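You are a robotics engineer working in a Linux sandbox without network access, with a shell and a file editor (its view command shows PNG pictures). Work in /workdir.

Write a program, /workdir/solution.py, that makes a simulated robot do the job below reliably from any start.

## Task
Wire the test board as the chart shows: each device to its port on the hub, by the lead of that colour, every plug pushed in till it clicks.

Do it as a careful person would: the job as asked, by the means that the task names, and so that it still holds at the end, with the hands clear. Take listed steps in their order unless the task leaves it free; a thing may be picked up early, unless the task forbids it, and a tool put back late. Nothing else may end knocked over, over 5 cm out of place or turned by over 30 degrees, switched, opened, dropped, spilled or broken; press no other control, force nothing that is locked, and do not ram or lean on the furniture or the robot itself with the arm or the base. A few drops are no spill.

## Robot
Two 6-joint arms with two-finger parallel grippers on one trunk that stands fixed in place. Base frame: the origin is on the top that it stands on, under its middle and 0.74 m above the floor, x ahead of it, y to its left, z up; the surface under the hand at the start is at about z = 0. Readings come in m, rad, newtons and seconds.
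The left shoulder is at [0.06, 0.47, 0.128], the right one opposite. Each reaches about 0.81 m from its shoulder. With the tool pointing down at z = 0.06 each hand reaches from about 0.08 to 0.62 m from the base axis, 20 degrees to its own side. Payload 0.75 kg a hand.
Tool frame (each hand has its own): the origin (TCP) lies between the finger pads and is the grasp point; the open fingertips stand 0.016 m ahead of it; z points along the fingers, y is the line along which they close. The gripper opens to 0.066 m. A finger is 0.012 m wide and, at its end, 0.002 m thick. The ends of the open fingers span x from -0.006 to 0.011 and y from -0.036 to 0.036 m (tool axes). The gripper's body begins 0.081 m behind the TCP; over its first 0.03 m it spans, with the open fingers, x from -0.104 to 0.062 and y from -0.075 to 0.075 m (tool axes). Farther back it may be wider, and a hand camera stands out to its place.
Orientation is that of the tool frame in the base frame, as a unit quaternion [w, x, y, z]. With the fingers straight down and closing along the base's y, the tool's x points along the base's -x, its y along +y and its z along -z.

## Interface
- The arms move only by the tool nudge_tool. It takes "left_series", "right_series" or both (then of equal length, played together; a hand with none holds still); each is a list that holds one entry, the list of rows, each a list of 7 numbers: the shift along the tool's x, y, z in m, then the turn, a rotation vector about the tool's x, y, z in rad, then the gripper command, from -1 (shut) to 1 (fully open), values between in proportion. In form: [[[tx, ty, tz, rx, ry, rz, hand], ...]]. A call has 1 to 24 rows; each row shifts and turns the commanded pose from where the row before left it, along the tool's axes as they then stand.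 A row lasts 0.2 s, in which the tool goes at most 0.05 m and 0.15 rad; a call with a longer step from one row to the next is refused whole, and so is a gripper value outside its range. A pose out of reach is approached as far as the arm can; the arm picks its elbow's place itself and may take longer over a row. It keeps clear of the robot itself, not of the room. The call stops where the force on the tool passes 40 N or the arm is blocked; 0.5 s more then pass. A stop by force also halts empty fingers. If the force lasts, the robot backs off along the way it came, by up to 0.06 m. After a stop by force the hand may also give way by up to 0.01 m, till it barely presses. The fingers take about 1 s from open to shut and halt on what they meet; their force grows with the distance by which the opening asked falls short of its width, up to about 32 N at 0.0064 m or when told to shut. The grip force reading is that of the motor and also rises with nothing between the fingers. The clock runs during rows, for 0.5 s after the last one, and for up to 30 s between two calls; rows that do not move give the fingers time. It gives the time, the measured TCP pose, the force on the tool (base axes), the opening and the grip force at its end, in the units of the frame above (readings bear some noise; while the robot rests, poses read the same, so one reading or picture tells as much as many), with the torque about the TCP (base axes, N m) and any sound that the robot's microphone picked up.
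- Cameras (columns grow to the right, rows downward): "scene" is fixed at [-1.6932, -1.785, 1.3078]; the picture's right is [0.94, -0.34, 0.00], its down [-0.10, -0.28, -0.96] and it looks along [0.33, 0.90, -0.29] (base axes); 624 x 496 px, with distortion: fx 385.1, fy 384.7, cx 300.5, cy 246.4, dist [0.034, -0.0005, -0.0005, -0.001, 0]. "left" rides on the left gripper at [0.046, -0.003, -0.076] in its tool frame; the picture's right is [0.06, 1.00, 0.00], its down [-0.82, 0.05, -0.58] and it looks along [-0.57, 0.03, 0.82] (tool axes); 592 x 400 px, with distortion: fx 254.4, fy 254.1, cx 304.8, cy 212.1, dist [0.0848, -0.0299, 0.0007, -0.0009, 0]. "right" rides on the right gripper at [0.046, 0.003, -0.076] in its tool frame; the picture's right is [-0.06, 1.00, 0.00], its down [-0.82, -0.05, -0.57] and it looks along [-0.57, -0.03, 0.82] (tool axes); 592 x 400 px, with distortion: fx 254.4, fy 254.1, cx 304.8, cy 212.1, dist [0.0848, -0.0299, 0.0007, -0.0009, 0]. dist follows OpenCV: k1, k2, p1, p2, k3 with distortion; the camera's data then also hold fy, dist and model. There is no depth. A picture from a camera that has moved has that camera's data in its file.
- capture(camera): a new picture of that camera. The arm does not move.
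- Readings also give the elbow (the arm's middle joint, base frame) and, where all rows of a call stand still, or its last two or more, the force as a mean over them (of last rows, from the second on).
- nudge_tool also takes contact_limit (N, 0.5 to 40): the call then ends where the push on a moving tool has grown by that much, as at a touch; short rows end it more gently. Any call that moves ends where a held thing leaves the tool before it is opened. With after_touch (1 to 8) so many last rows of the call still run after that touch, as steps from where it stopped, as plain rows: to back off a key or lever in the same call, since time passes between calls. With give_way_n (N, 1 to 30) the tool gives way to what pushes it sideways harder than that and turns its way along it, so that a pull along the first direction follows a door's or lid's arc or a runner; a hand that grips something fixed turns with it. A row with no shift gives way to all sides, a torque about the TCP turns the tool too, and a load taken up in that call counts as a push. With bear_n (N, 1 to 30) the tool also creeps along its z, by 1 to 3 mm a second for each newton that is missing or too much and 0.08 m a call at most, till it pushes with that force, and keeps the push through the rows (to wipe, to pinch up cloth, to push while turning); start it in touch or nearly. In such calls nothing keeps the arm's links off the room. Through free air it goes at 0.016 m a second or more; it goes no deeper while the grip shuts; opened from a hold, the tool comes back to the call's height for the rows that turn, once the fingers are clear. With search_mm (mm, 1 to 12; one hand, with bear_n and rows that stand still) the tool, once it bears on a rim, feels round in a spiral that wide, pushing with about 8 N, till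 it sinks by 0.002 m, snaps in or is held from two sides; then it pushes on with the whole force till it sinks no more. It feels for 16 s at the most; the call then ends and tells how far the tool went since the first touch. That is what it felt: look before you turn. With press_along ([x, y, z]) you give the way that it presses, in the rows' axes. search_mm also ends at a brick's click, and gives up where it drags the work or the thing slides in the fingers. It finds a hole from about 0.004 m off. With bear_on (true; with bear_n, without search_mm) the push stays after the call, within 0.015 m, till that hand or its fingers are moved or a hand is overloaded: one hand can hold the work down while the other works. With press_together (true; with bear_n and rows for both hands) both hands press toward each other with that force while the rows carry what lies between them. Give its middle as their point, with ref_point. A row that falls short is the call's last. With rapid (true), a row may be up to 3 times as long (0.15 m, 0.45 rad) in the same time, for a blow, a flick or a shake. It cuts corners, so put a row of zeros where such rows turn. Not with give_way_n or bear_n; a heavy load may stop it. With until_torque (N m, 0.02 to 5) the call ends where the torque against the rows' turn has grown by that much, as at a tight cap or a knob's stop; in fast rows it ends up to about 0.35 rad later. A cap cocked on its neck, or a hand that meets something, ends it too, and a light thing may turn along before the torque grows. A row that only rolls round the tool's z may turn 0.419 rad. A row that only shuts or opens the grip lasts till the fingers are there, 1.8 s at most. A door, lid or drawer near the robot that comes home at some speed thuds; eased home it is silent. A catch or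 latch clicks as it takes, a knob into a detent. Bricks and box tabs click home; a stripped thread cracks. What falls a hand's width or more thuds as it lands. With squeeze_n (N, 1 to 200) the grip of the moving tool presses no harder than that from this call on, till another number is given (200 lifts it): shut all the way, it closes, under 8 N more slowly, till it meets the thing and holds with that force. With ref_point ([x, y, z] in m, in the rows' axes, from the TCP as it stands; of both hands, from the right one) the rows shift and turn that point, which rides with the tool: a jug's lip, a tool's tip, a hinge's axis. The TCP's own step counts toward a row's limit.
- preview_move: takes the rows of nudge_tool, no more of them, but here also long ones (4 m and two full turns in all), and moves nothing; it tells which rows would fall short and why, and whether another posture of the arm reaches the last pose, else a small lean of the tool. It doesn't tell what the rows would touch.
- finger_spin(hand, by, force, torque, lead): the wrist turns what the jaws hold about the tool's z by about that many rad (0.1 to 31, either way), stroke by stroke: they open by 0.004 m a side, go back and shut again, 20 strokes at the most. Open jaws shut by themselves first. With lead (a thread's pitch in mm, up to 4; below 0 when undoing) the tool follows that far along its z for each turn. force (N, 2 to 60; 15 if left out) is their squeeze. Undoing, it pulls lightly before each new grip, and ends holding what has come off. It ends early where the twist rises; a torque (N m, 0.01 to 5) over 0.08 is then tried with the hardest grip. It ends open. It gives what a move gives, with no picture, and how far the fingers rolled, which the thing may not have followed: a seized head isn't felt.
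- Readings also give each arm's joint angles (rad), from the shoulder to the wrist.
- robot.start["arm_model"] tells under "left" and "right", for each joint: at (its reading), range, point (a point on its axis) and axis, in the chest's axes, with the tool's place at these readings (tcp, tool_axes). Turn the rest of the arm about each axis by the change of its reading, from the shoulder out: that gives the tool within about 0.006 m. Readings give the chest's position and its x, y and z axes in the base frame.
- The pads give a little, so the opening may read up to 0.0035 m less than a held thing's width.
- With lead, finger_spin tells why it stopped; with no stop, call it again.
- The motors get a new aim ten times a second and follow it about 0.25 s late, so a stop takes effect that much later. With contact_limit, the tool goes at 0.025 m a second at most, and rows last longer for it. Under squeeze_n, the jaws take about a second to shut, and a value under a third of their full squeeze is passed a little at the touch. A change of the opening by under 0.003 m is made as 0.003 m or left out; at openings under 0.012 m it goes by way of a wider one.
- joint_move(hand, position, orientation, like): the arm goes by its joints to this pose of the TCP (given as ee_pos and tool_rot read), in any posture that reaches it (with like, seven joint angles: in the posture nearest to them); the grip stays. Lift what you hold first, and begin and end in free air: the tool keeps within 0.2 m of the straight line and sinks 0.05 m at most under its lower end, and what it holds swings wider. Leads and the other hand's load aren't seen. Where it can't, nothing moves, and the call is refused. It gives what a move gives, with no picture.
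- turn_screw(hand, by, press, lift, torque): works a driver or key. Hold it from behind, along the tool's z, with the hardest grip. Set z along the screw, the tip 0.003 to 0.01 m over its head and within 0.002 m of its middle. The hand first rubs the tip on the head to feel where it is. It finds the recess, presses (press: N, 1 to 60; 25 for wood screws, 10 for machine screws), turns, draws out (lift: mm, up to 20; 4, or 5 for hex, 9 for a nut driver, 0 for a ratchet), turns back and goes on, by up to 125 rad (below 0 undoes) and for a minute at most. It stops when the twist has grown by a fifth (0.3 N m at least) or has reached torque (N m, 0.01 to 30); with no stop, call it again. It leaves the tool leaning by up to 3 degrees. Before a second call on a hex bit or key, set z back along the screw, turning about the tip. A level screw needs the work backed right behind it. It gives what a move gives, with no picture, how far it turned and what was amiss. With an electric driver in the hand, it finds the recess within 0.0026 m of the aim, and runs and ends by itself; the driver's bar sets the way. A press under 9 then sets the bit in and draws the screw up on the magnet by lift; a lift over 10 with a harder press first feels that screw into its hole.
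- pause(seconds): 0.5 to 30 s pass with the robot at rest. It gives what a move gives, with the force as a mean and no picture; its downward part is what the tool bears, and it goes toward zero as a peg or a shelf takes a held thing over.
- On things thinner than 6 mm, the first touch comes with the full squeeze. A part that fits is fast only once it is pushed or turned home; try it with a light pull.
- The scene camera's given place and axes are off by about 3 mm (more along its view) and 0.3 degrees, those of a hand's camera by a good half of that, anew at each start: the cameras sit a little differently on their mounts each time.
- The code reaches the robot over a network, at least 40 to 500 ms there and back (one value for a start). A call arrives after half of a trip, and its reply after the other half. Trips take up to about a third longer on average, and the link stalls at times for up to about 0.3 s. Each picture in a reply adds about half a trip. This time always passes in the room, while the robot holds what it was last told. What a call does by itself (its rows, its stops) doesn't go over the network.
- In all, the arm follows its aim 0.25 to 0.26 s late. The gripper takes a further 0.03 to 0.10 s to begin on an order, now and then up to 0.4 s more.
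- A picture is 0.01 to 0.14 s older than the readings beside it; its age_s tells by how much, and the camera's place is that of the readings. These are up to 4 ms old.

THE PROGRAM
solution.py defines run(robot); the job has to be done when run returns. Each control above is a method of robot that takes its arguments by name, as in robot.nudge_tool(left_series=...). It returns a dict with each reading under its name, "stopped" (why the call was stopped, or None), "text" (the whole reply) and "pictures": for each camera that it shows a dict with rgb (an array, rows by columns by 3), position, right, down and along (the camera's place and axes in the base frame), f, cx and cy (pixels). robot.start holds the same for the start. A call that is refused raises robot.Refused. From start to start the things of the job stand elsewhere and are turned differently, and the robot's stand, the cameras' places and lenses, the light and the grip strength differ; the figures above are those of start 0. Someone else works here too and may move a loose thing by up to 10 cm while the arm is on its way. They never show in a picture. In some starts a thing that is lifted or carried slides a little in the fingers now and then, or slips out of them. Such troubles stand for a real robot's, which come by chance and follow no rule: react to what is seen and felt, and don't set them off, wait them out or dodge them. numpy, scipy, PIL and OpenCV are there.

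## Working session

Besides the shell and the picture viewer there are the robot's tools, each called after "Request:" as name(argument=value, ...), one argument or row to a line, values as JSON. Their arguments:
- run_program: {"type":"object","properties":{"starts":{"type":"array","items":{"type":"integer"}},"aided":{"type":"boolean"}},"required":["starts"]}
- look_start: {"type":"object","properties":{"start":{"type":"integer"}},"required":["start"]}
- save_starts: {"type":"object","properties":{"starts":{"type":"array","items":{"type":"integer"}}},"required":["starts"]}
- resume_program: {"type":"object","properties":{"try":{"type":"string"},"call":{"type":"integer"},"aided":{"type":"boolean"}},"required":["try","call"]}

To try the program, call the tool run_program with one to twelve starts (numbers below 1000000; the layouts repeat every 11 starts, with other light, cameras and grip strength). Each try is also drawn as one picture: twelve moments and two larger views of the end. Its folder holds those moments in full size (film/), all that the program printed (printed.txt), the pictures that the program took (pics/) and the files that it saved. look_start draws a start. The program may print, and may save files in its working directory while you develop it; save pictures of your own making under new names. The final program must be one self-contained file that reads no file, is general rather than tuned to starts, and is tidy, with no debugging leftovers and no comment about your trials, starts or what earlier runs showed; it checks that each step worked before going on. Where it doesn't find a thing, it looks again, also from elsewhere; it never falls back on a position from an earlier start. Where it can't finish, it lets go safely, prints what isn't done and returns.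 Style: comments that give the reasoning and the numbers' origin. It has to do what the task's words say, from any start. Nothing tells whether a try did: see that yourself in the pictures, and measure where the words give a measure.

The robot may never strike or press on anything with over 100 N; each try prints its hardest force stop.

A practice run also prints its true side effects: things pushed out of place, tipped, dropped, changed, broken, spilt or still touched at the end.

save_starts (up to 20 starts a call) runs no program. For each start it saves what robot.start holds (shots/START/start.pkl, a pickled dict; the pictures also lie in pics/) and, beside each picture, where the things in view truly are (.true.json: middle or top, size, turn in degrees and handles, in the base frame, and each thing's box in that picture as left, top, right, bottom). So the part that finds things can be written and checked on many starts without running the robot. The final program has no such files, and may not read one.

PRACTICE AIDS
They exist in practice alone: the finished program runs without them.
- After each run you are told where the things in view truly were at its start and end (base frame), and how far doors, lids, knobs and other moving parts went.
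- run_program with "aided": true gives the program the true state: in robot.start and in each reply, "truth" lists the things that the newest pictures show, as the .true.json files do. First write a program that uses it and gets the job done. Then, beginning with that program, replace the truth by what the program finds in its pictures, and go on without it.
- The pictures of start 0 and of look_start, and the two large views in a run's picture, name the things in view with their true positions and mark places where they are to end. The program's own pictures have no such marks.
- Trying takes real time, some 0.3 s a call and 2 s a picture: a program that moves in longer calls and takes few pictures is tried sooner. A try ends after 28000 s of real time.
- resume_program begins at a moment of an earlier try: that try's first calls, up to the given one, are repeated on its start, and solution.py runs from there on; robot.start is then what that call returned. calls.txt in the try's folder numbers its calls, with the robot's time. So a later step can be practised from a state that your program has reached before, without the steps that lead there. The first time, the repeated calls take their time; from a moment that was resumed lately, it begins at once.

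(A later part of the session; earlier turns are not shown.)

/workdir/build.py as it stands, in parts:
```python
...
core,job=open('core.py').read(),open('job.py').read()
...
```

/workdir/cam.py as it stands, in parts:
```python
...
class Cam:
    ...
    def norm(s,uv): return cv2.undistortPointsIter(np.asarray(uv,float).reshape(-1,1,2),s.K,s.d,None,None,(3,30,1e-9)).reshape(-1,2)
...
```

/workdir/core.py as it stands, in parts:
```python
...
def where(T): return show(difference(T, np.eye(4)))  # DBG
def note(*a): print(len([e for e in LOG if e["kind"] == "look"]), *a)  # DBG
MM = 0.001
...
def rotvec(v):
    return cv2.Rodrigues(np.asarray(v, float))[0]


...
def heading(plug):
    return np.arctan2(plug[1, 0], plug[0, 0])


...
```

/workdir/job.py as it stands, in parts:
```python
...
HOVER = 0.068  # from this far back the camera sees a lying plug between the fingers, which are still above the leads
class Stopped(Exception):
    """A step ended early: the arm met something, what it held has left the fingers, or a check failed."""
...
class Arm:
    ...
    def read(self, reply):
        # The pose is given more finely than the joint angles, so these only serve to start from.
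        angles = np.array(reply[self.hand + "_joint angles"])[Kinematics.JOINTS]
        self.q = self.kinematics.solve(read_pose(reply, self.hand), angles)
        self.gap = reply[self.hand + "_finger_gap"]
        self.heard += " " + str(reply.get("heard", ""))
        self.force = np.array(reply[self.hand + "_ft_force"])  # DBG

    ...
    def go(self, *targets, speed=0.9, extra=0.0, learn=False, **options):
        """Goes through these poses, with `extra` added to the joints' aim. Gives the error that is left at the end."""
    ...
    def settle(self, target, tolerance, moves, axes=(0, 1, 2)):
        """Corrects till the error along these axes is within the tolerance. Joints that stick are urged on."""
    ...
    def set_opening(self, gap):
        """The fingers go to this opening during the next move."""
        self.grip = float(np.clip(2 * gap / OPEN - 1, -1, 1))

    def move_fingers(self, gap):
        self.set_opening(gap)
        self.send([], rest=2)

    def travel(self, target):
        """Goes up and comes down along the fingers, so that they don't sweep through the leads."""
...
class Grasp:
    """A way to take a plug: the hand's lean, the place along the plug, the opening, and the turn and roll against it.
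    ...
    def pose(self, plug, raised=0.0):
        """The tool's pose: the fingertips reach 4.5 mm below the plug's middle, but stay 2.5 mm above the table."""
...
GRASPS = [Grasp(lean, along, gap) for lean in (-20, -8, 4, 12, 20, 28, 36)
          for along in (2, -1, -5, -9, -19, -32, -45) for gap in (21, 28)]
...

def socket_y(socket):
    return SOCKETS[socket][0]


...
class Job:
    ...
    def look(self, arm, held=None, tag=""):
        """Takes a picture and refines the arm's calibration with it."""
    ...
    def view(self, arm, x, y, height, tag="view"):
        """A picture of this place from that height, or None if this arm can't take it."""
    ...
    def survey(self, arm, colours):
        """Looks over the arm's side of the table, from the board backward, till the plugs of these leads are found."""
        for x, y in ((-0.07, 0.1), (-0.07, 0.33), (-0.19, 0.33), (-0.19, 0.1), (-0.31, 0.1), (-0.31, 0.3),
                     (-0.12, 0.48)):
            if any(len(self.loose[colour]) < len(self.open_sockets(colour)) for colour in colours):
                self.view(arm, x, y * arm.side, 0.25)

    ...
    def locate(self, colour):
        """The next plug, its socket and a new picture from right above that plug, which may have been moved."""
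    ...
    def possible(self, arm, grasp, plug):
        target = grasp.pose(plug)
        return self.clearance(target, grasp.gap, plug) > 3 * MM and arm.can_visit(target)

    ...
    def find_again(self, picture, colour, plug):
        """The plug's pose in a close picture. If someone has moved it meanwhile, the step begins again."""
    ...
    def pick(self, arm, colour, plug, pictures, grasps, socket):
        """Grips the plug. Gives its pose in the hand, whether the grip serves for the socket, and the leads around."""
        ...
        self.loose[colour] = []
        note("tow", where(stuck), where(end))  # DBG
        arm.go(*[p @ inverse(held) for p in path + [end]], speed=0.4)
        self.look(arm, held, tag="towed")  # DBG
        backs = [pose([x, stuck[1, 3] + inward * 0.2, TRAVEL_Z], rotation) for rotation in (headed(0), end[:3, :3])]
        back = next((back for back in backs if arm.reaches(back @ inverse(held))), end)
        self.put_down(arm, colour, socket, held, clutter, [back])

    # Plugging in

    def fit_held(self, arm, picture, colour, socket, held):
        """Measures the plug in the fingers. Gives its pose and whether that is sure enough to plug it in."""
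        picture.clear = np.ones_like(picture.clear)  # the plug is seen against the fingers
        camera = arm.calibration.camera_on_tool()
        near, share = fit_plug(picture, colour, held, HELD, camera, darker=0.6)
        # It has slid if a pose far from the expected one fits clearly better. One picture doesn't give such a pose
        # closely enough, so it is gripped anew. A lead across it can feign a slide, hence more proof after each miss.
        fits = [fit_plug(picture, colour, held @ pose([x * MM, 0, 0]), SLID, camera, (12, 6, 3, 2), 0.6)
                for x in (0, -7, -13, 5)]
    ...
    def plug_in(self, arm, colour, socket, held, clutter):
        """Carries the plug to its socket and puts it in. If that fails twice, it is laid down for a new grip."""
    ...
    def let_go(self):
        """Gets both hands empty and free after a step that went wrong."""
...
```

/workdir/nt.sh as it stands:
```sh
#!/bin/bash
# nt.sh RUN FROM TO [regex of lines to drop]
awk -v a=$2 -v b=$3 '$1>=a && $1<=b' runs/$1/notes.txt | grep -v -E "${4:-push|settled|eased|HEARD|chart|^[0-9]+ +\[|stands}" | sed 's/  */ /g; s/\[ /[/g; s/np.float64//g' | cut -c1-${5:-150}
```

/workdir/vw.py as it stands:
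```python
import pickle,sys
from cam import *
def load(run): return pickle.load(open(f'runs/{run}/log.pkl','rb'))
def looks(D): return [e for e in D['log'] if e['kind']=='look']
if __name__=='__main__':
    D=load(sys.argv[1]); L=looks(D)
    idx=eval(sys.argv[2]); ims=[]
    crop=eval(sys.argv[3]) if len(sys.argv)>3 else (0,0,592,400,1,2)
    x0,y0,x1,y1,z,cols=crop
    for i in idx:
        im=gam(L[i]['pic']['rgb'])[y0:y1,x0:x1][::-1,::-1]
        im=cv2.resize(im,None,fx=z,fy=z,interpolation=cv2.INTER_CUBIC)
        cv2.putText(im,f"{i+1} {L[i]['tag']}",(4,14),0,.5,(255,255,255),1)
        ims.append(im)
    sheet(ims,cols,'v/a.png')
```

```bash
cd /workdir && grep -n -E "^(class|def) |^    def " core.py && sed -n '/^# -.*board/,+60p' core.py | head -90
```

```text
28:def show(v): return np.r_[v[:3] / MM, v[3:6] / DEG].round(1)  # DBG
29:def where(T): return show(difference(T, np.eye(4)))  # DBG
30:def note(*a): print(len([e for e in LOG if e["kind"] == "look"]), *a)  # DBG
37:def pose(position=(0, 0, 0), rotation=None):
45:def rotvec(v):
49:def step_pose(v):
54:def inverse(T):
58:def apply(T, points):
62:def difference(A, B):
67:def nearest_rotation(M):
73:def heading(plug):
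77:def hand_down(position, lean=0.0, yaw=0.0):
82:def read_pose(reply, hand):
87:def box_corners(x0, x1, width, height):
91:def columns(xs, ys, zs):
96:def jacobian(f, x, eps=1e-5):
102:def peak_offset(before, at, after):
108:def evolve(score, guesses, jitter, random):
133:class Picture:
140:    def __init__(self, data):
152:    def project(self, points, camera=None):
156:    def pixels(self, c):
169:    def sample(image, pixels):
174:    def mask_fingers(self, mount, gap):
181:    def cover(self, image, corners):
187:    def without(self, plugs):
195:    def without_leads(self, own):
206:    def table_colour(self):
213:    def mask(self, colour):
219:    def sort_colours(self):
236:def likeness(off):
272:def guess_board(picture):
284:    def poses(v):
290:    def score(v):
307:def face_grid(y, z):
311:def socket_pattern(shape, level, cell, blur):
322:def find_sockets(picture, reach, skip=()):
352:def find_plank_edge(picture, reach):
400:def chart_pixels(picture, charts, places):
410:def find_chart(picture, rgb):
419:    def score(charts):
430:def line_misfits(across):
441:def read_chart(picture):
493:def seat(socket, out=0.0):
498:def same(plug, other):
503:def body_outline(eye):
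536:def outline_edges(picture, colour, plug, camera, reach, darker):
571:def fit_plug(picture, colour, expected, spread, camera, reaches=(6, 3, 2), darker=0.45):
594:def boot_evidence(picture, mask, plug):
600:def rough_pose(plan, known, middle, eye, shapes):
616:def find_plugs(whole, colour):
654:def absent(picture, colour, plug):
660:def stands_out(picture, colour, socket):
671:class Clutter:
674:    def __init__(self, colour, plug, pictures):
685:    def share(self, points):
699:class Kinematics:
704:    def __init__(self, model, chest):
712:    def forward(self, q, with_jacobian=False):
724:    def solve(self, target, q):
737:class Calibration:
747:    def __init__(self, kinematics, mount):
751:    def reset(self, board):
761:    def to_base(self, point):
764:    def tool(self, q, state=None):
768:    def camera_on_tool(self, state=None):
771:    def camera(self, q, state=None):
774:    def joints_for(self, target, q):
780:    def moved_to(self, q):
790:    def update(self, picture, q, skip=(), guess=None):
808:    def fit(self, picture, q, skip, guess, covariance):
# ----------------------------------------------------- The board -----------------------------------------------------

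# The hub and the six devices stand on one plank, with their sockets in one row in the plane x = 0.
SOCKET_Z = 40 * MM
# name: (y, shape, grey level of the face around it as a share of its rim's)
SOCKETS = {
    "battery": (330 * MM, "round", 0.45), "drive": (252 * MM, "block", 0.6), "arm": (182 * MM, "block", 0.45),
    "POWER": (119 * MM, "round", 0.12), "1": (85 * MM, "block", 0.12), "2": (51 * MM, "block", 0.12),
    "3": (17 * MM, "block", 0.12), "4": (-17 * MM, "block", 0.12), "5": (-51 * MM, "block", 0.12),
    "USB": (-85 * MM, "flat", 0.12), "LAMP": (-119 * MM, "round", 0.12),
    "sensor": (-182 * MM, "block", 0.45), "camera": (-252 * MM, "flat", 1.3), "lamp": (-324 * MM, "round", 0.9),
}
# Width and height of a socket's dark mouth, and the width of the bright rim around it.
MOUTH = {"block": (13.0 * MM, 8.9 * MM), "flat": (13.0 * MM, 5.4 * MM), "round": (6.1 * MM, 6.1 * MM)}
RIM = 0.9 * MM
# The fronts of the devices and the hub: y from, y to, colour. The colours hold where the table has MAT_RGB.
BOXES = [(0.296, 0.364, (25, 65, 125)), (0.224, 0.280, (90, 88, 85)), (0.154, 0.210, (150, 25, 15)),
         (-0.140, 0.140, (35, 32, 27)), (-0.210, -0.154, (20, 100, 90)), (-0.280, -0.224, (180, 168, 150)),
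         (-0.354, -0.294, (185, 140, 10))]
PLANK_RGB, MAT_RGB = (100, 75, 35), (75, 100, 62)
PLANK_EDGE = np.array([4.5, 0.5]) * MM  # x and z of the line where the plank meets the table
# Lowest and highest corners of what the hand has to keep off: the row of boxes, and the taller parts on the devices.
OBSTACLES = [((0, -0.39, 0), (0.1, 0.39, 0.066)), ((0.005, 0.15, 0), (0.1, 0.29, 0.122)),
             ((0.005, -0.36, 0), (0.1, -0.15, 0.122))]


def guess_board(picture):
    """The board's pose in the base frame and the camera's in the board's frame, roughly, from the boxes' colours."""
    points, colours = [], []
    for y0, y1, rgb in BOXES:
        for y in np.linspace(y0 + 0.007, y1 - 0.007, int((y1 - y0) / 0.03) + 2):
            points += [(0, y, 0.022), (0, y, 0.046), (0.006, y, 0.065), (0.004, y, 0.006), (-0.01, y, 0)]
            colours += [rgb, rgb, rgb, PLANK_RGB, MAT_RGB]
    # Adding 15 grey levels keeps the grain of dark pixels from counting as colour.
    points, wanted = np.array(points, np.float32), np.log(np.array(colours, np.float32) + 15)
    image = np.log(picture.rgb * MAT_RGB / picture.table_colour() + 15).astype(np.float32)
    eye, axes = picture.reading[:3, 3], picture.reading[:3, :3]

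    def poses(v):
        """A row holds the board's x, y and heading, and the error of the camera's reading in turn and in height."""
        boards = Rotation.from_rotvec(v[:, 2:3] * [0, 0, 1]).as_matrix()
        turns = boards.transpose(0, 2, 1) @ Rotation.from_rotvec(v[:, 3:6]).as_matrix() @ axes
        return np.einsum("nji,nj->ni", boards, eye - v[:, [0, 1, 6]]), turns

    def score(v):
        places, turns = poses(v)
        uv = picture.pixels((points - places[:, None].astype(np.float32)) @ turns.astype(np.float32))
        fit = (likeness(picture.sample(image, uv) - wanted) * picture.sample(picture.clear, uv)).sum(1)
        return fit - 0.5 * ((v[:, 3:] / errors) ** 2).sum(1)

    # The robot's description puts the hand's true pose some millimetres and 2 to 6 degrees from its reading. The
    # board is sought wherever the two arms could reach all its sockets.
    errors = np.r_[[3 * DEG] * 3, 6 * MM]
    random = np.random.default_rng(0)
    v = np.c_[random.uniform([0.15, -0.25, -20 * DEG], [0.7, 0.25, 20 * DEG], (30000, 3)),
              random.normal(0, errors, (30000, 4))]
    v, _ = evolve(score, v, np.r_[10 * MM, 10 * MM, 1.5 * DEG, errors / 3], random)
    places, turns = poses(v[None])
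    return pose([v[0], v[1], 0], rotvec([0, 0, v[2]])), pose(places[0], turns[0])
```

```bash
cd /workdir && ./nt.sh 027_start57 123 128 "settled|chart|^[0-9]+ +\[|stands|eased|seen" 130 | head -40; python vw.py 027_start57 "[57,123,124,125,126,127]" "(220,130,380,290,3,3)"
```

```text
123 ===== white USB [-100.7 -82.4 6.9 -3.8 -1. 34.3] 11:33:29
124 again [0.7 1.1 -0. 0.7 1.2 2.5] 0.81
124 plan right [12. -9. 0. 28. 0.] clutter 0.0 plain 0.0 bend 1.19
124 grip 0.0138 [-6.8 0.1 14.7 0.4 -167.5 1.8]
124 back 0 [0.0, 0.0, 0.01, 0.14, 0.14]
125 look front ['USB'] [0. -0. 0. -0. -0. -0.]
125 held [-0.9 0.5 -0.7 -3.2 0.6 -0.5] 1.0 [0.1 0.7 -2.9 -1.6 6. -0.2] 1.0 
125 push 7 [-7.1 1.1 -0.4 -0.1 0.1 -0.1] [-3.8 -6.2 -2. ] 17
125 push 12 [-4. 0.6 0.2 0.2 0.1 0. ] [-12.2 -8.8 -3.8] 17
125 push 17 [-3.7 0.7 -0. 0.3 0.3 0.1] [-15.9 -3. 1.2] 17
125 pushed [-3.6 0.9 -0.1 0.3 0.4 0.1] [-25.6 -10.1 0.1]
125 push 21 [-3.7 0.7 0.3 0.4 0.4 -0.1] [-0.4 -1.3 0.7] 17
125 STOPPED stopped in row 6 (right hand): the arm was blocked; the commanded pose is now the measured one [-28.7 -84. 52.3]
125 push 26 [-4.2 0.7 0.3 0.4 0.6 0. ] [-3.1 -4.1 1.7] 17
125 STOPPED stopped in row 11 (right hand): the arm was blocked; the commanded pose is now the measured one [-28.7 -83.8 51.2]
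125 push 26 [-4.2 0.9 -0.8 0.2 0.7 0.1] [-2.5 -2.7 0.6] 17
125 STOPPED stopped in row 12 (right hand): the arm was blocked; the commanded pose is now the measured one [-28.5 -83.9 51.3]
125 push 28 [-4. 0.9 -0.7 0.4 0.7 0.3] [-2.6 -4.4 0.4] 17
125 STOPPED stopped in row 6 (right hand): the arm was blocked; the commanded pose is now the measured one [-27.5 -83.9 50.7]
126 wider ({}, 0)
127 look front ['USB'] [0. 0.2 -0.1 -0. 0. 0. ]
127 held [0.5 0. -1. -0.7 -0.5 0.8] 1.0 [1.3 0.1 -2.5 0.4 1.8 0.9] 1.0 
127 push 7 [-6.9 -0.3 -0.4 0.1 -0. 0. ] [-5.1 -8.3 0.2] 16
127 push 12 [-6.5 -1.2 -0.4 -0.1 0.1 0.2] [-11.6 -4.7 -1.2] 16
127 push 16 [-6.5 -1. -0.4 -0. 0.1 0.1] [-16.4 -1.6 0.3] 16
127 pushed [-6.5 -1. -0.5 0. 0.2 0. ] [-17.9 2.2 -0.5]
128 wider ({}, 0)
128 put down [-110. -85. 7.] 0.32
```

View /workdir/v/a.png

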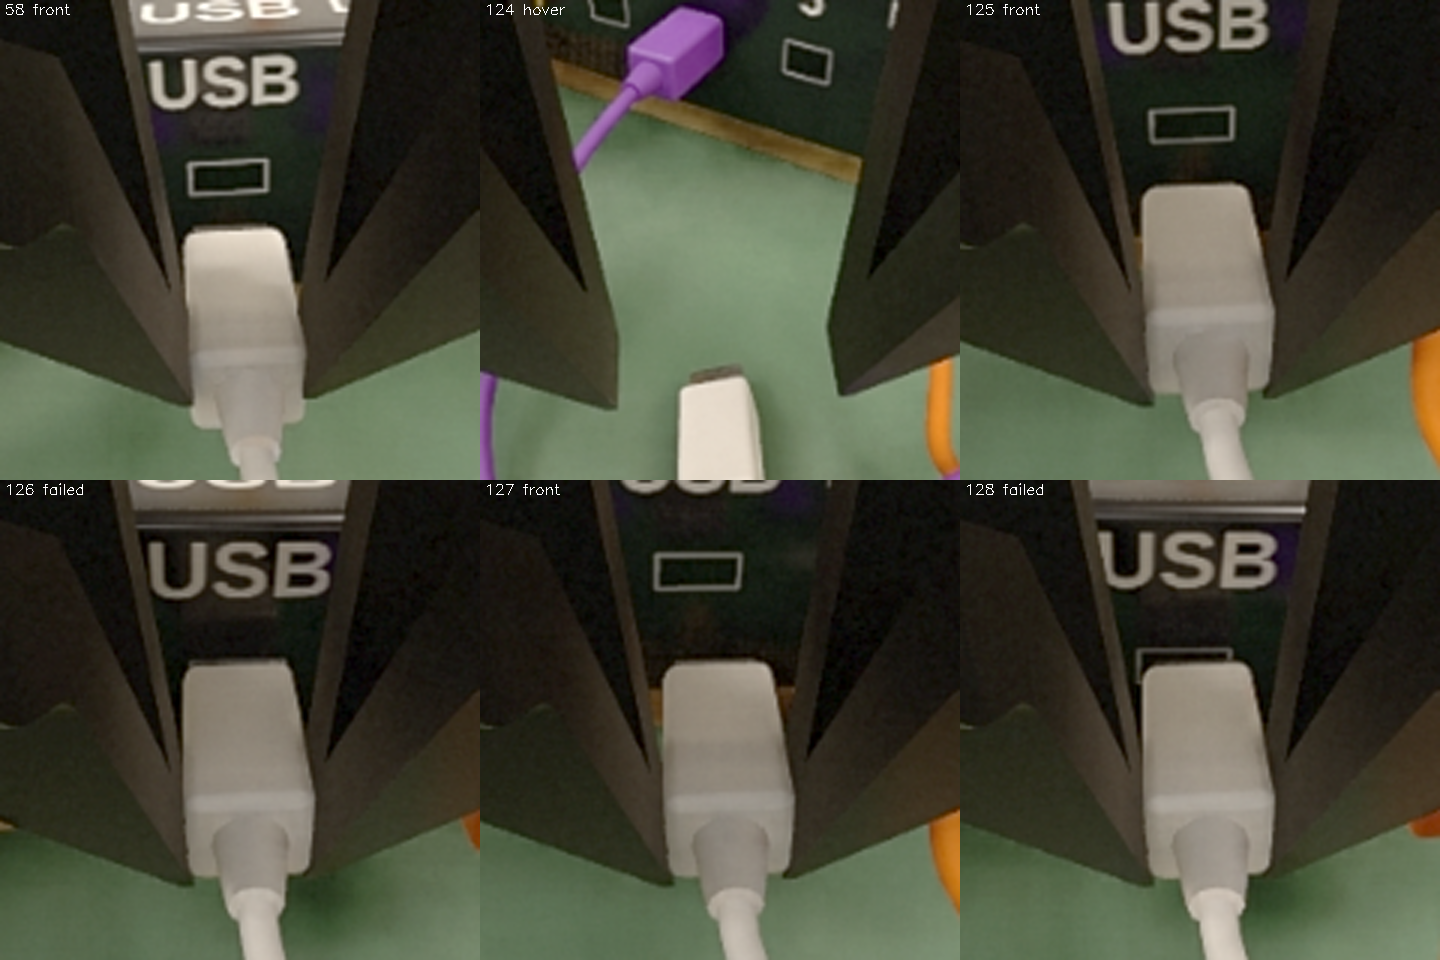

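```bash
cd /workdir && for d in runs/0*; do f=$d/notes.txt; [ -f $f ] || f=$d/printed.txt; n=$(grep -E " grip 0\.01(2[4-9]|3[0-2]?) " $f | wc -l); p=$(grep -c -E "HEARD.*(pop|thud)" $f); s=$(grep -c -i -E "STOPPED.*(left|slip|lost)[^(]*(tool|finger|grip)" $f); [ "$n$p$s" != "000" ] && echo "$d side=$n pop=$p lost=$s"; done; ls -d runs/0* | wc -l; grep -h -o -E "STOPPED .*" runs/*/notes.txt | sed -E 's/row [0-9]+/row N/; s/\[.*//; s/(left|right) hand/H/' | sort | uniq -c; grep -h -o -E "HEARD .*" runs/*/notes.txt | sort | uniq -c
```

```text
runs/002_start1 side=0 pop= lost=
runs/013_start4 side=0 pop=0 lost=4
runs/013_start6 side=0 pop=0 lost=1
runs/014_start2 side=0 pop=0 lost=2
runs/014_start3 side=10 pop=1 lost=0
runs/020_start14 side=1 pop=0 lost=0
runs/021_start14 side=0 pop=0 lost=1
runs/021_start7 side=0 pop=0 lost=2
runs/021_start8 side=0 pop=0 lost=2
runs/024_start19 side=0 pop=1 lost=0
runs/027_start56 side=10 pop=1 lost=0
runs/027_start57 side=0 pop=2 lost=0
runs/027_start58 side=1 pop=0 lost=0
runs/027_start62 side=15 pop=0 lost=0
runs/027_start65 side=0 pop=2 lost=0
94
     20 STOPPED None 
    113 STOPPED stopped in row N (H): the arm was blocked; the commanded pose is now the measured one 
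      9 STOPPED stopped in row N (H): the force on the tool passed its limit at 40 N (the readings are from after the stop); the commanded pose is now the measured one 
      1 STOPPED stopped in row N (H): the force on the tool passed its limit at 42 N (the readings are from after the stop); the commanded pose is now the measured one 
      1 STOPPED stopped in row N (H): the force on the tool passed its limit at 48 N (the readings are from after the stop); the commanded pose is now the measured one 
      3 STOPPED stopped in row N (H): the held thing left the tool; the commanded pose is now the measured one 
      3 HEARD pop
      3 HEARD pop, pop
    713 HEARD snap
      1 HEARD thudgrep: runs/002_start1/printed.txt: No such file or directory
grep: runs/002_start1/printed.txt: No such file or directory
grep: runs/002_start1/printed.txt: No such file or directory
```

```bash
cd /workdir && for d in runs/023* runs/024* runs/026*; do f=$d/notes.txt; echo "$(basename $d) picks=$(grep -c ' grip ' $f) slid=$(grep -c SLID $f) put=$(grep -c 'put down' $f) moved=$(grep -c 'no longer' $f) fail=$(grep -c FAILED $f) gaps=$(grep ' grip ' $f | awk '{printf "%.1f\n",$3*1000}' | sort -n | uniq -c | awk '{printf "%s×%s ",$2,$1}')"; done
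```

```text
023_start10 picks=13 slid=0 put=1 moved=0 fail=0 gaps=14.1×13 
023_start11 picks=13 slid=0 put=1 moved=0 fail=0 gaps=2.0×1 13.9×12 
023_start12 picks=13 slid=0 put=1 moved=0 fail=0 gaps=13.8×13 
023_start13 picks=13 slid=0 put=1 moved=0 fail=0 gaps=13.7×1 14.0×12 
023_start14 picks=14 slid=1 put=2 moved=0 fail=0 gaps=13.9×14 
023_start16 picks=12 slid=0 put=0 moved=0 fail=0 gaps=14.0×12 
023_start23 picks=13 slid=0 put=1 moved=0 fail=0 gaps=13.9×13 
023_start25 picks=15 slid=1 put=3 moved=0 fail=0 gaps=13.9×15 
023_start26 picks=12 slid=0 put=0 moved=0 fail=1 gaps=13.8×1 13.9×11 
023_start4 picks=12 slid=0 put=0 moved=0 fail=1 gaps=13.9×12 
024_start15 picks=12 slid=0 put=0 moved=0 fail=1 gaps=13.8×7 13.9×5 
024_start17 picks=12 slid=0 put=0 moved=0 fail=0 gaps=13.7×10 14.0×2 
024_start18 picks=12 slid=0 put=0 moved=0 fail=0 gaps=13.8×12 
024_start19 picks=13 slid=0 put=0 moved=0 fail=0 gaps=13.8×13 
024_start20 picks=13 slid=0 put=1 moved=0 fail=0 gaps=2.9×1 13.9×12 
024_start21 picks=13 slid=0 put=1 moved=0 fail=0 gaps=13.9×13 
024_start22 picks=13 slid=0 put=1 moved=0 fail=0 gaps=5.8×1 13.9×11 14.0×1 
024_start24 picks=14 slid=0 put=2 moved=0 fail=0 gaps=2.4×1 13.6×12 14.0×1 
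024_start27 picks=12 slid=0 put=0 moved=0 fail=0 gaps=13.8×11 14.0×1 
024_start34 picks=14 slid=1 put=2 moved=0 fail=1 gaps=13.9×14 
024_start36 picks=4 slid=1 put=1 moved=0 fail=10 gaps=13.8×4 
024_start41 picks=13 slid=0 put=1 moved=0 fail=0 gaps=2.4×1 13.9×11 14.0×1 
026_start36 picks=13 slid=0 put=1 moved=0 fail=0 gaps=13.8×13 
026_start44 picks=14 slid=1 put=2 moved=0 fail=0 gaps=5.7×1 13.9×13 
026_start45 picks=13 slid=0 put=1 moved=0 fail=0 gaps=13.8×13 
026_start46 picks=15 slid=1 put=3 moved=0 fail=0 gaps=2.1×1 14.0×14 
026_start47 picks=15 slid=1 put=3 moved=0 fail=0 gaps=13.8×15 
026_start48 picks=15 slid=2 put=3 moved=0 fail=1 gaps=13.7×12 14.1×3 
026_start49 picks=12 slid=0 put=0 moved=0 fail=0 gaps=13.9×12 
026_start50 picks=12 slid=0 put=0 moved=0 fail=0 gaps=13.9×12 
026_start51 picks=12 slid=0 put=0 moved=0 fail=0 gaps=13.9×12 
026_start52 picks=13 slid=0 put=1 moved=0 fail=0 gaps=2.4×1 13.9×12 
026_start53 picks=13 slid=1 put=1 moved=1 fail=1 gaps=13.6×1 13.8×12 
026_start54 picks=13 slid=0 put=1 moved=0 fail=0 gaps=13.9×13 
```

```bash
cd /workdir && ./nt.sh 027_start56 148 161 "settled|chart|^[0-9]+ +\[|stands|eased|push [0-9]|wider" 130 | head -50;  ./nt.sh 027_start56 204 216 "settled|chart|^[0-9]+ +\[|stands|eased|push [0-9]|wider" 130 | head -40; python vw.py 027_start56 "[151,152,157,158,205,206]"
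```

```text
148 seen orange [-25. -234.5 6.7 0.7 -37.9] 0.94
148 ===== orange lamp [-25. -234.5 6.7 0.7 -0.2 -37.9] 11:42:16
149 again [-0.4 -0.1 -0. 0. -0.1 -0. ] 0.76
149 plan rescue right [36. -32. 0. 21. 0.] clutter 0.0 plain 0.0 bend 2.67
149 grip 0.0027 [-22.5 -0.6 32.4 0.1 -144. -0.1]
149 back 15 [0.06, 0.0, 0.0, 0.0, 0.0]
149 put down [-90. -285.3 7. ] 0.32
150 seen orange [-140.5 -303.2 7.2 1.2 -61.3] 0.93
151 seen orange [-139.9 -302.6 7.3 1.5 -63.3] 0.93
151 ===== orange lamp [-139.9 -302.6 7.3 1.5 1.6 -63.3] 11:43:25
152 again [-0.7 -1.2 0. 0.7 -0.7 2.9] 0.9
152 plan right [12. -1. 0. 28. 0.] clutter 0.0 plain 0.0 bend 2.44
152 grip 0.0141 [0.6 0.8 12.3 -0.1 -167.6 1.8]
152 back 0 [0.0, 0.0, 0.0, 0.04, 0.1]
153 look front ['lamp'] [-0. 0. -0. 0. -0. 0.]
153 held [0. 0.1 -0.4 0.1 -0. 0.1] 0.59 [-0.5 0.1 -3.9 0.1 18.8 0.2] 0.64 
153 pushed [-5.3 0.8 2.1 0.8 -0.1 0.6] [-26.9 0.4 8.4]
155 look front ['lamp'] [0. 0.1 0.1 0. -0. 0. ]
155 held [0.2 0.1 -0.5 0.5 0. 0.2] 0.54 [-0.2 0.1 -3.3 0.3 15.2 0.2] 0.61 
155 pushed [-7. 0.6 0.2 0.1 0.3 -0.1] [-26.7 -1.4 8.1]
156 put down [-90. -284. 7.] 0.34
157 seen orange [-81.9 -294.7 7. -0.7 -15.1] 0.86
157 ===== orange lamp [-81.9 -294.7 7. -0.7 0.3 -15.1] 11:45:29
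158 again [-0.3 -0.2 0. 0.4 0.1 -0.2] 0.63
158 plan right [20. -1. 0. 28. 0.] clutter 0.0 plain 0.0 bend 2.52
158 grip 0.0141 [1.2 -0.3 13.4 -0.3 -159.9 0.6]
158 back 0 [0.0, 0.0, 0.04, 0.07, 0.07]
159 look front ['lamp'] [0.1 -0. 0.1 0. -0. -0. ]
159 held [-0. 0.2 -0.1 0. 0.1 0.9] 0.38 [-1.2 0.5 -2. 0.6 14.3 2.3] 0.41 
159 put down [-90. -284. 7.] 0.34
160 seen orange [-94.7 -294.8 6.9 -0.6 -21.1] 0.86
160 ===== orange lamp [-94.7 -294.8 6.9 -0.6 0.3 -21.1] 11:46:18
161 again [-0. -0.1 -0.1 1.2 0.7 -0.6] 0.51
161 FAILED ('orange',) the plug is no longer where it was
204 seen orange [-94.5 -294.3 6.7 0.4 -21.8] 0.84
204 ===== orange lamp [-94.5 -294.3 6.7 0.4 0.1 -21.8] 11:59:15
205 again [-0.4 -0.2 -0. 2.3 -0.5 0.6] 0.55
205 plan right [20. -9. 0. 28. 0.] clutter 0.0 plain 0.0 bend 2.52
205 grip 0.0143 [-5.3 0.3 16.1 0.2 -159.7 3. ]
205 back 0 [0.0, 0.0, 0.0, 0.0, 0.0]
206 look front ['lamp'] [0.1 -0. 0.1 -0. -0. -0. ]
206 held [-2.3 0.8 -1.1 -0.6 -0.6 1.8] 0.31 [-6.2 1.4 3.8 0.3 -0.9 3. ] 0.37 
206 again from [-0. 0.7 -0.9]
206 again from [-0. -1.3 -0.3]
206 pushed [-3.5 0.8 2. 0.5 -0.5 0.6] [-23.4 2.9 5.9]
206 pushed [0.6 1.4 4.6 0.9 -0.9 0.9] [-28.4 -1.1 2. ]
206 pushed [3.7 1.7 6. 1. -0.9 1.1] [-29.4 -0.3 4.6]
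206 pushed [8.7 3.1 10.1 1.6 -1.4 0.9] [-27.3 0.8 -6.2]
206 pushed [11. 3.6 9.9 1.7 -1.1 0.3] [-32.8 -2.7 -0.5]
208 look front ['lamp'] [-0. 0.1 -0.1 0. 0. -0. ]
208 held [-1.7 -1.1 -0.6 -1.6 0. -1.1] 0.39 [-2.7 -0.9 1. -0.4 -1.8 -1.5] 0.38 
208 put down [-90. -284. 7.] 0.34
210 seen purple [-90.2 -14.6 6.5 5.2 34.5] 0.96
211 seen orange [-113.9 -295.2 6.8 0.4 -34.7] 0.66
212 ===== orange lamp [-113.9 -295.2 6.8 0.4 1.1 -34.7] 12:03:07
```

View /workdir/v/a.png

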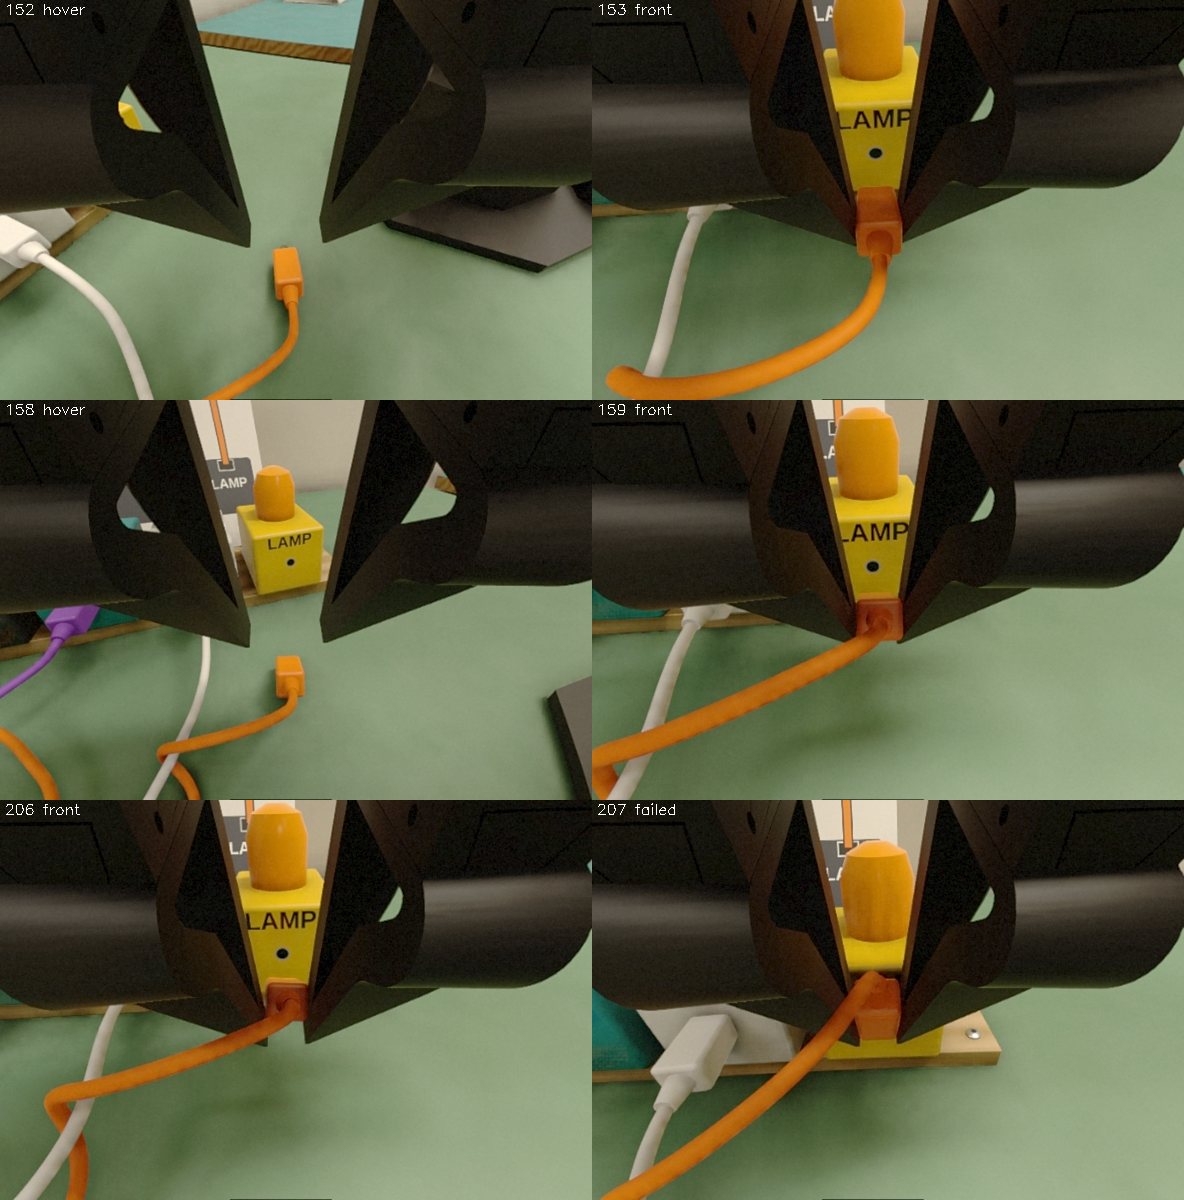

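```bash
cd /workdir && cat build.py && cp job.py old/job_026.py && cp core.py old/core_026.py && python - <<'E'
s=open('job.py').read()
s=s.replace('''    # Plugging in

    def fit_held''','''    def roll_over(self, arm, colour, plug, way):
        """Rolls a lying plug by a quarter turn, like a pencil: the shut fingertips press on it and draw sideways."""
        grasps = [Grasp(lean, 0, 28) for lean in (4, 12, -8, 20, -20, 28)]
        grasp = next((grasp for grasp in grasps if self.possible(arm, grasp, plug)), None)
        if grasp is None:
            raise Stopped("no way to roll the plug over")
        arm.set_opening(grasp.gap)
        arm.travel(grasp.pose(plug) @ pose([0, 0, -HOVER]))
        plug = self.find_again(self.look(arm, tag="roll"), colour, plug)
        target, across = grasp.pose(plug), rotvec([0, 0, heading(plug)])[:, 1] * way
        # The tips' way, across the plug and above the table: an arc about its far lower edge, 2.5 mm inside its top.
        above, *arc = [pose(y * MM * across + [0, 0, (z - 2.5) * MM]) @ target
                       for y, z in ARC]
        arm.set_opening(0)
        arm.settle(above, 1 * MM, 4, axes=(0, 1))
        arm.go(*arc[:1], speed=0.1); self.look(arm, tag="pressed")  # DBG
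        arm.go(*arc[1:3], speed=0.1); self.look(arm, tag="rolling")  # DBG
        arm.go(*arc[3:], speed=0.1)

    # Plugging in

    def fit_held''')
s=s.replace('''def socket_y(socket):''','''ARC = ((4, 20), (4, 11.5), (9, 11.5), (14, 9.5), (19, 7), (28, 8), (28, 30))


def socket_y(socket):''')
open('job.py','w').write(s)
E
cat > /tmp/x_roll.py <<'E'
def _test(job):
    def width(arm, colour, near):
        job.loose[colour] = []
        pic = job.view(arm, min(near[0, 3], -0.04), near[1, 3], 0.22)
        plug = min(job.loose[colour], key=lambda p: np.linalg.norm(p[:3, 3] - near[:3, 3]))
        job.used_grasps = []
        job.pick(arm, colour, plug, [pic], GRASPS, None)
        note("WIDTH", colour, arm.gap, where(plug))
        arm.move_fingers(0.028)
        return plug
    arm = job.arms[1]
    job.survey(arm, ["purple", "white"])
    for colour, way in (("purple", 1), ("white", -1)):
        try:
            plug, socket, pictures = job.locate(colour)
            for k in range(2):
                job.roll_over(arm, colour, plug, way)
                plug = width(arm, colour, plug)
            job.loose[colour] = []
            pic = job.view(arm, min(plug[0, 3], -0.04), plug[1, 3], 0.22)
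            plug = min(job.loose[colour], key=lambda p: np.linalg.norm(p[:3, 3] - plug[:3, 3]))
            job.used_grasps = []
            held, fit, clutter = job.pick(arm, colour, plug, [pic], GRASPS, socket)
            note("=====", colour, socket, fit)
            job.plug_in(arm, colour, socket, held, clutter)
        except Exception as e:
            note("FAILED", repr(e)); job.let_go()
    raise SystemExit
TEST = _test
E
python build.py debug /tmp/x_roll.py
```

```text
import re,sys
core,job=open('core.py').read(),open('job.py').read()
s=core.rstrip('\n')+'\n\n\n'+job.replace('from core import *  # DBG\n\n','')
if sys.argv[1]=='clean':
    s='\n'.join(l for l in s.split('\n') if not l.endswith('# DBG'))
    s=re.sub(r'used = (.*)  # KEEPCALL',r'\1',s)
    s=re.sub(r', tag=("[a-z]*"|tag)','',s)
    s=re.sub(r'\n{4,}','\n\n\n',s).rstrip('\n')+'\n'
else:
    s+='''
import contextlib
plain_run=run
def run(robot):
    with open('notes.txt','w',buffering=1) as f, contextlib.redirect_stdout(f):
        try: plain_run(robot)
        except SystemExit: print('CAPPED')
        finally: pickle.dump(dict(log=LOG, start=robot.start), open("log.pkl", "wb"))
    t=open('notes.txt').read().split('\\n')
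    print(t[-2], {k:n for k in ('=====','FAILED','STOPPED','rescue','SLID','pop','look front','snap','put down','tow ') if (n:=sum(k in l for l in t))})
'''
    if len(sys.argv)>2: s+=open(sys.argv[2]).read()
open('solution.py','w').write(s); compile(s,'solution.py','exec'); print(len(s.split('\n')),'lines')
1776 lines
```

Request:
run_program(
  starts=[66,68],
  aided=true,
)

```text
start 66: the program ran to its end; ended at 405 s after 151 calls; force stops 0; side effects: none; picture: runs/028_start66/film.png
truly, at the start (base frame, m): red lead middle [0.204, 0.33, 0.003]; red plug middle [0.302, 0.359, 0.007], turned -91.0 degrees; red plug middle [0.3, 0.297, 0.007], turned -91.0 degrees; blue lead middle [0.206, 0.113, 0.003]; blue plug middle [0.3, 0.17, 0.007], turned -97.0 degrees; blue plug middle [0.292, 0.108, 0.007], turned -97.0 degrees; purple lead middle [0.117, -0.026, 0.003]; purple plug middle [0.219, -0.042, 0.007], turned -116.0 degrees; purple plug middle [0.192, -0.098, 0.007], turned -116.0 degrees; white lead middle [0.205, -0.144, 0.003]; white plug middle [0.284, -0.072, 0.007], turned -77.0 degrees; white plug middle [0.298, -0.132, 0.007], turned -77.0 degrees; orange plug middle [0.261, -0.329, 0.007], turned -111.0 degrees; orange plug middle [0.239, -0.387, 0.007], turned -111.0 degrees; wiring chart middle [0.577, -0.059, 0.133], turned -88.0 degrees
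truly, at the end (base frame, m): red lead middle [0.204, 0.33, 0.003]; red plug middle [0.302, 0.359, 0.007], turned -91.0 degrees; red plug middle [0.3, 0.297, 0.007], turned -91.0 degrees; yellow plug middle [0.194, 0.136, 0.007], turned -77.0 degrees; blue lead middle [0.206, 0.113, 0.003]; blue plug middle [0.3, 0.17, 0.007], turned -97.0 degrees; blue plug middle [0.292, 0.108, 0.007], turned -97.0 degrees; purple lead middle [0.209, 0.008, 0.013]; purple plug middle [0.333, -0.017, 0.04], turned -90.0 degrees; white lead middle [0.222, -0.116, 0.015]; white plug middle [0.331, -0.085, 0.04], turned -90.0 degrees; white plug middle [0.301, -0.13, 0.007], turned -90.0 degrees; orange plug middle [0.239, -0.387, 0.007], turned -111.0 degrees; wiring chart middle [0.577, -0.059, 0.133], turned -88.0 degrees
CAPPED {'=====': 2, 'look front': 2, 'snap': 2}

start 68: the program ran to its end; ended at 239 s after 92 calls; force stops 1, the hardest at 40 N; side effects: none; picture: runs/028_start68/film.png
truly, at the start (base frame, m): red plug middle [0.258, 0.374, 0.007], turned -77.0 degrees; red plug middle [0.277, 0.314, 0.007], turned -81.0 degrees; yellow lead middle [0.166, 0.284, 0.004]; yellow plug middle [0.267, 0.255, 0.007], turned -119.0 degrees; yellow plug middle [0.231, 0.208, 0.007], turned -122.0 degrees; blue lead middle [0.242, 0.178, 0.003]; blue plug middle [0.344, 0.213, 0.007], turned -116.0 degrees; blue plug middle [0.317, 0.157, 0.007], turned -116.0 degrees; purple lead middle [0.205, -0.047, 0.003]; purple plug middle [0.3, -0.007, 0.007], turned -85.0 degrees; purple plug middle [0.305, -0.069, 0.007], turned -85.0 degrees; white lead middle [0.174, -0.128, 0.003]; white plug middle [0.273, -0.105, 0.007], turned -94.0 degrees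; white plug middle [0.268, -0.167, 0.007], turned -94.0 degrees; orange lead middle [0.185, -0.228, 0.003]; orange plug middle [0.285, -0.248, 0.007], turned -119.0 degrees
truly, at the end (base frame, m): yellow lead middle [0.166, 0.284, 0.004]; yellow plug middle [0.267, 0.255, 0.007], turned -119.0 degrees; yellow plug middle [0.231, 0.208, 0.007], turned -122.0 degrees; blue lead middle [0.242, 0.178, 0.003]; blue plug middle [0.344, 0.213, 0.007], turned -116.0 degrees; blue plug middle [0.317, 0.157, 0.007], turned -116.0 degrees; purple lead middle [0.205, -0.047, 0.003]; purple plug middle [0.3, -0.007, 0.007], turned -85.0 degrees; purple plug middle [0.305, -0.069, 0.007], turned -85.0 degrees; white lead middle [0.259, -0.202, 0.015]; white plug middle [0.285, -0.101, 0.007], turned -43.0 degrees; white plug middle [0.381, -0.202, 0.04], turned -90.0 degrees; orange lead middle [0.185, -0.228, 0.003]; wiring chart middle [0.624, 0.104, 0.133], turned -90.0 degrees
CAPPED {'=====': 1, 'FAILED': 1, 'STOPPED': 1, 'look front': 1, 'snap': 1}
```

```bash
cd /workdir && for r in 66 68; do echo "## $r"; grep -E "WIDTH|FAILED|STOPPED|snap|pushed" runs/028_start$r/notes.txt | sed 's/  */ /g' | cut -c1-160; done; python - <<'E'
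from vw import *
L=looks(load('028_start66')); print([(i,e['tag']) for i,e in enumerate(L)][8:])
E
```

```text
## 66
19 WIDTH purple 0.0138 [-127.3 -41.7 6.5 1.2 -0.6 -25.8]
24 WIDTH purple 0.0138 [-128.2 -43.7 6.5 1.2 -0.4 -27.1]
27 HEARD snap
27 pushed [ 1.2 -0.4 -0.3 0.3 0.5 0.4] [-22.1 -7.9 0.3]
33 WIDTH white 0.0138 [-59.8 -74.3 6.6 -0.2 -0.3 12.8]
38 WIDTH white 0.0138 [-58.2 -77.3 6.6 -0.1 -0.3 10.8]
41 HEARD snap
41 pushed [ 0.6 -0.2 -0.2 0.4 0.2 0.1] [-20.4 -4.8 -4.7]
## 68
13 STOPPED stopped in row 12 (right hand): the force on the tool passed its limit at 40 N (the readings are from after the stop) (hand on the other arm); the co
13 FAILED Stopped('stopped in row 12 (right hand): the force on the tool passed its limit at 40 N (the readings are from after the stop) (hand on the other arm)
19 WIDTH white 0.0141 [-125.7 -217.9 6.5 0.2 -0.5 -5.9]
24 WIDTH white 0.0141 [-125.3 -218.2 6.5 -0.1 -0.5 -5.2]
27 HEARD snap
27 pushed [ 0.7 0.1 -0.1 0.5 -0.2 0.1] [-22.1 -1.8 -1.5]
[(8, 'chart'), (9, 'view'), (10, 'view'), (11, 'view'), (12, 'view'), (13, 'view'), (14, 'roll'), (15, 'pressed'), (16, 'rolling'), (17, 'view'), (18, 'hover'), (19, 'roll'), (20, 'pressed'), (21, 'rolling'), (22, 'view'), (23, 'hover'), (24, 'view'), (25, 'hover'), (26, 'front'), (27, 'view'), (28, 'roll'), (29, 'pressed'), (30, 'rolling'), (31, 'view'), (32, 'hover'), (33, 'roll'), (34, 'pressed'), (35, 'rolling'), (36, 'view'), (37, 'hover'), (38, 'view'), (39, 'hover'), (40, 'front')]
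```

```bash
cd /workdir && python vw.py 028_start66 "[14,15,16,18,28,29,30,32]" "(240,200,370,330,2.5,4)"; ./nt.sh 028_start66 15 17 "xxx" 140;  python - <<'E'
from vw import *
from core import *
D=load('028_start66'); n=0
for e in D['log']:
    if e['kind']=='look': n+=1
    elif 15<=n<=17: print(n, where(e['tool']), e['reply']['right_ft_force'])
E
```

```text
15 again [-0.2 -0.1 -0.1 -0.4 0.1 -1.3] 0.99
15 settled 1 [-0.3 0.2 0.3 0.1 -0.1 -0.2] [-0.2 0.6 0.9]
16 wider ({}, 0)
17 wider ({}, 0)
15 [-123.1  -38.2   39.2   40.1  171.    -1.4] [1.0, 1.5, 2.6]
15 [-124.9  -38.    36.9   40.7  171.3   -1.3] [-0.2, 0.6, 0.9]
15 [-124.6  -36.5   30.4   40.5  171.4   -1.1] [-0.6, 1.9, 7.3]
16 [-120.   -27.4   27.5   40.3  171.    -0.7] [-2.4, -5.6, 1.1]
17 [-115.3  -17.7   39.5   40.1  171.4   -2.7] [0.2, -1.9, -3.8]
17 [-135.3  -43.7  142.8   -0.1  174.9   -0.4] [2.6, 10.0, 0.8]
```

View /workdir/v/a.png

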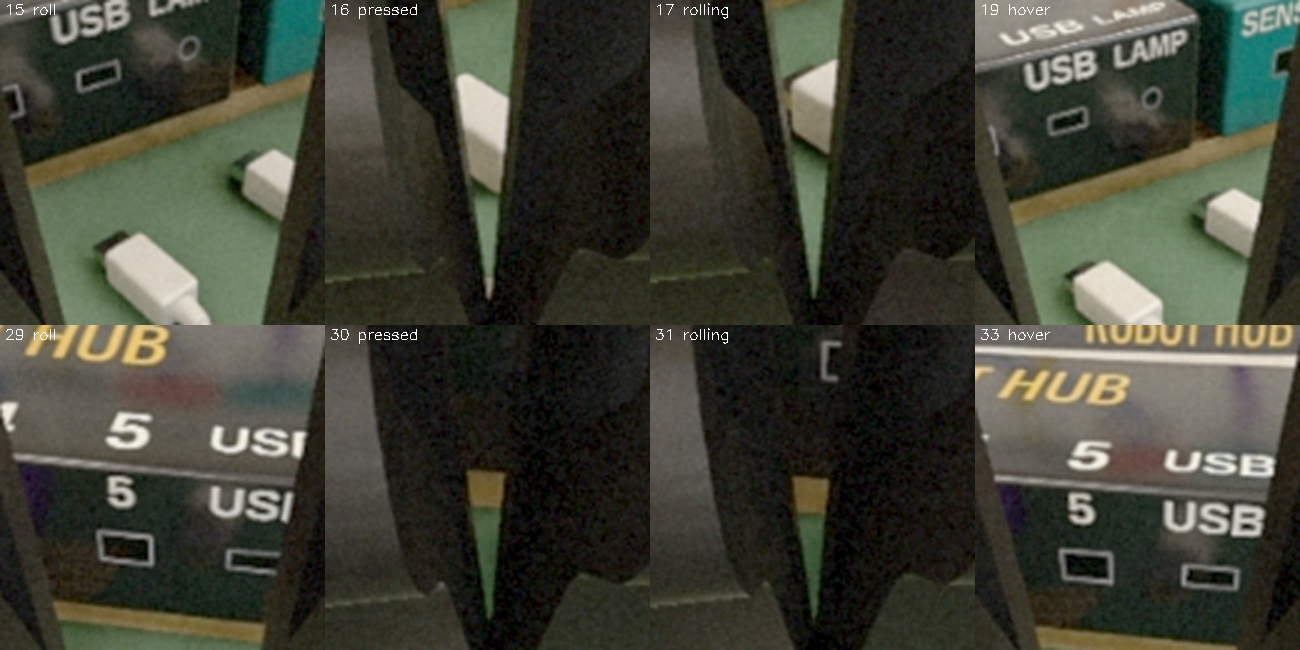

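```bash
cd /workdir && python vw.py 028_start66 "[15,16,20,21,29,30,34,35]" "(240,100,370,200,2.5,4)"
```

```text
(no output)
```

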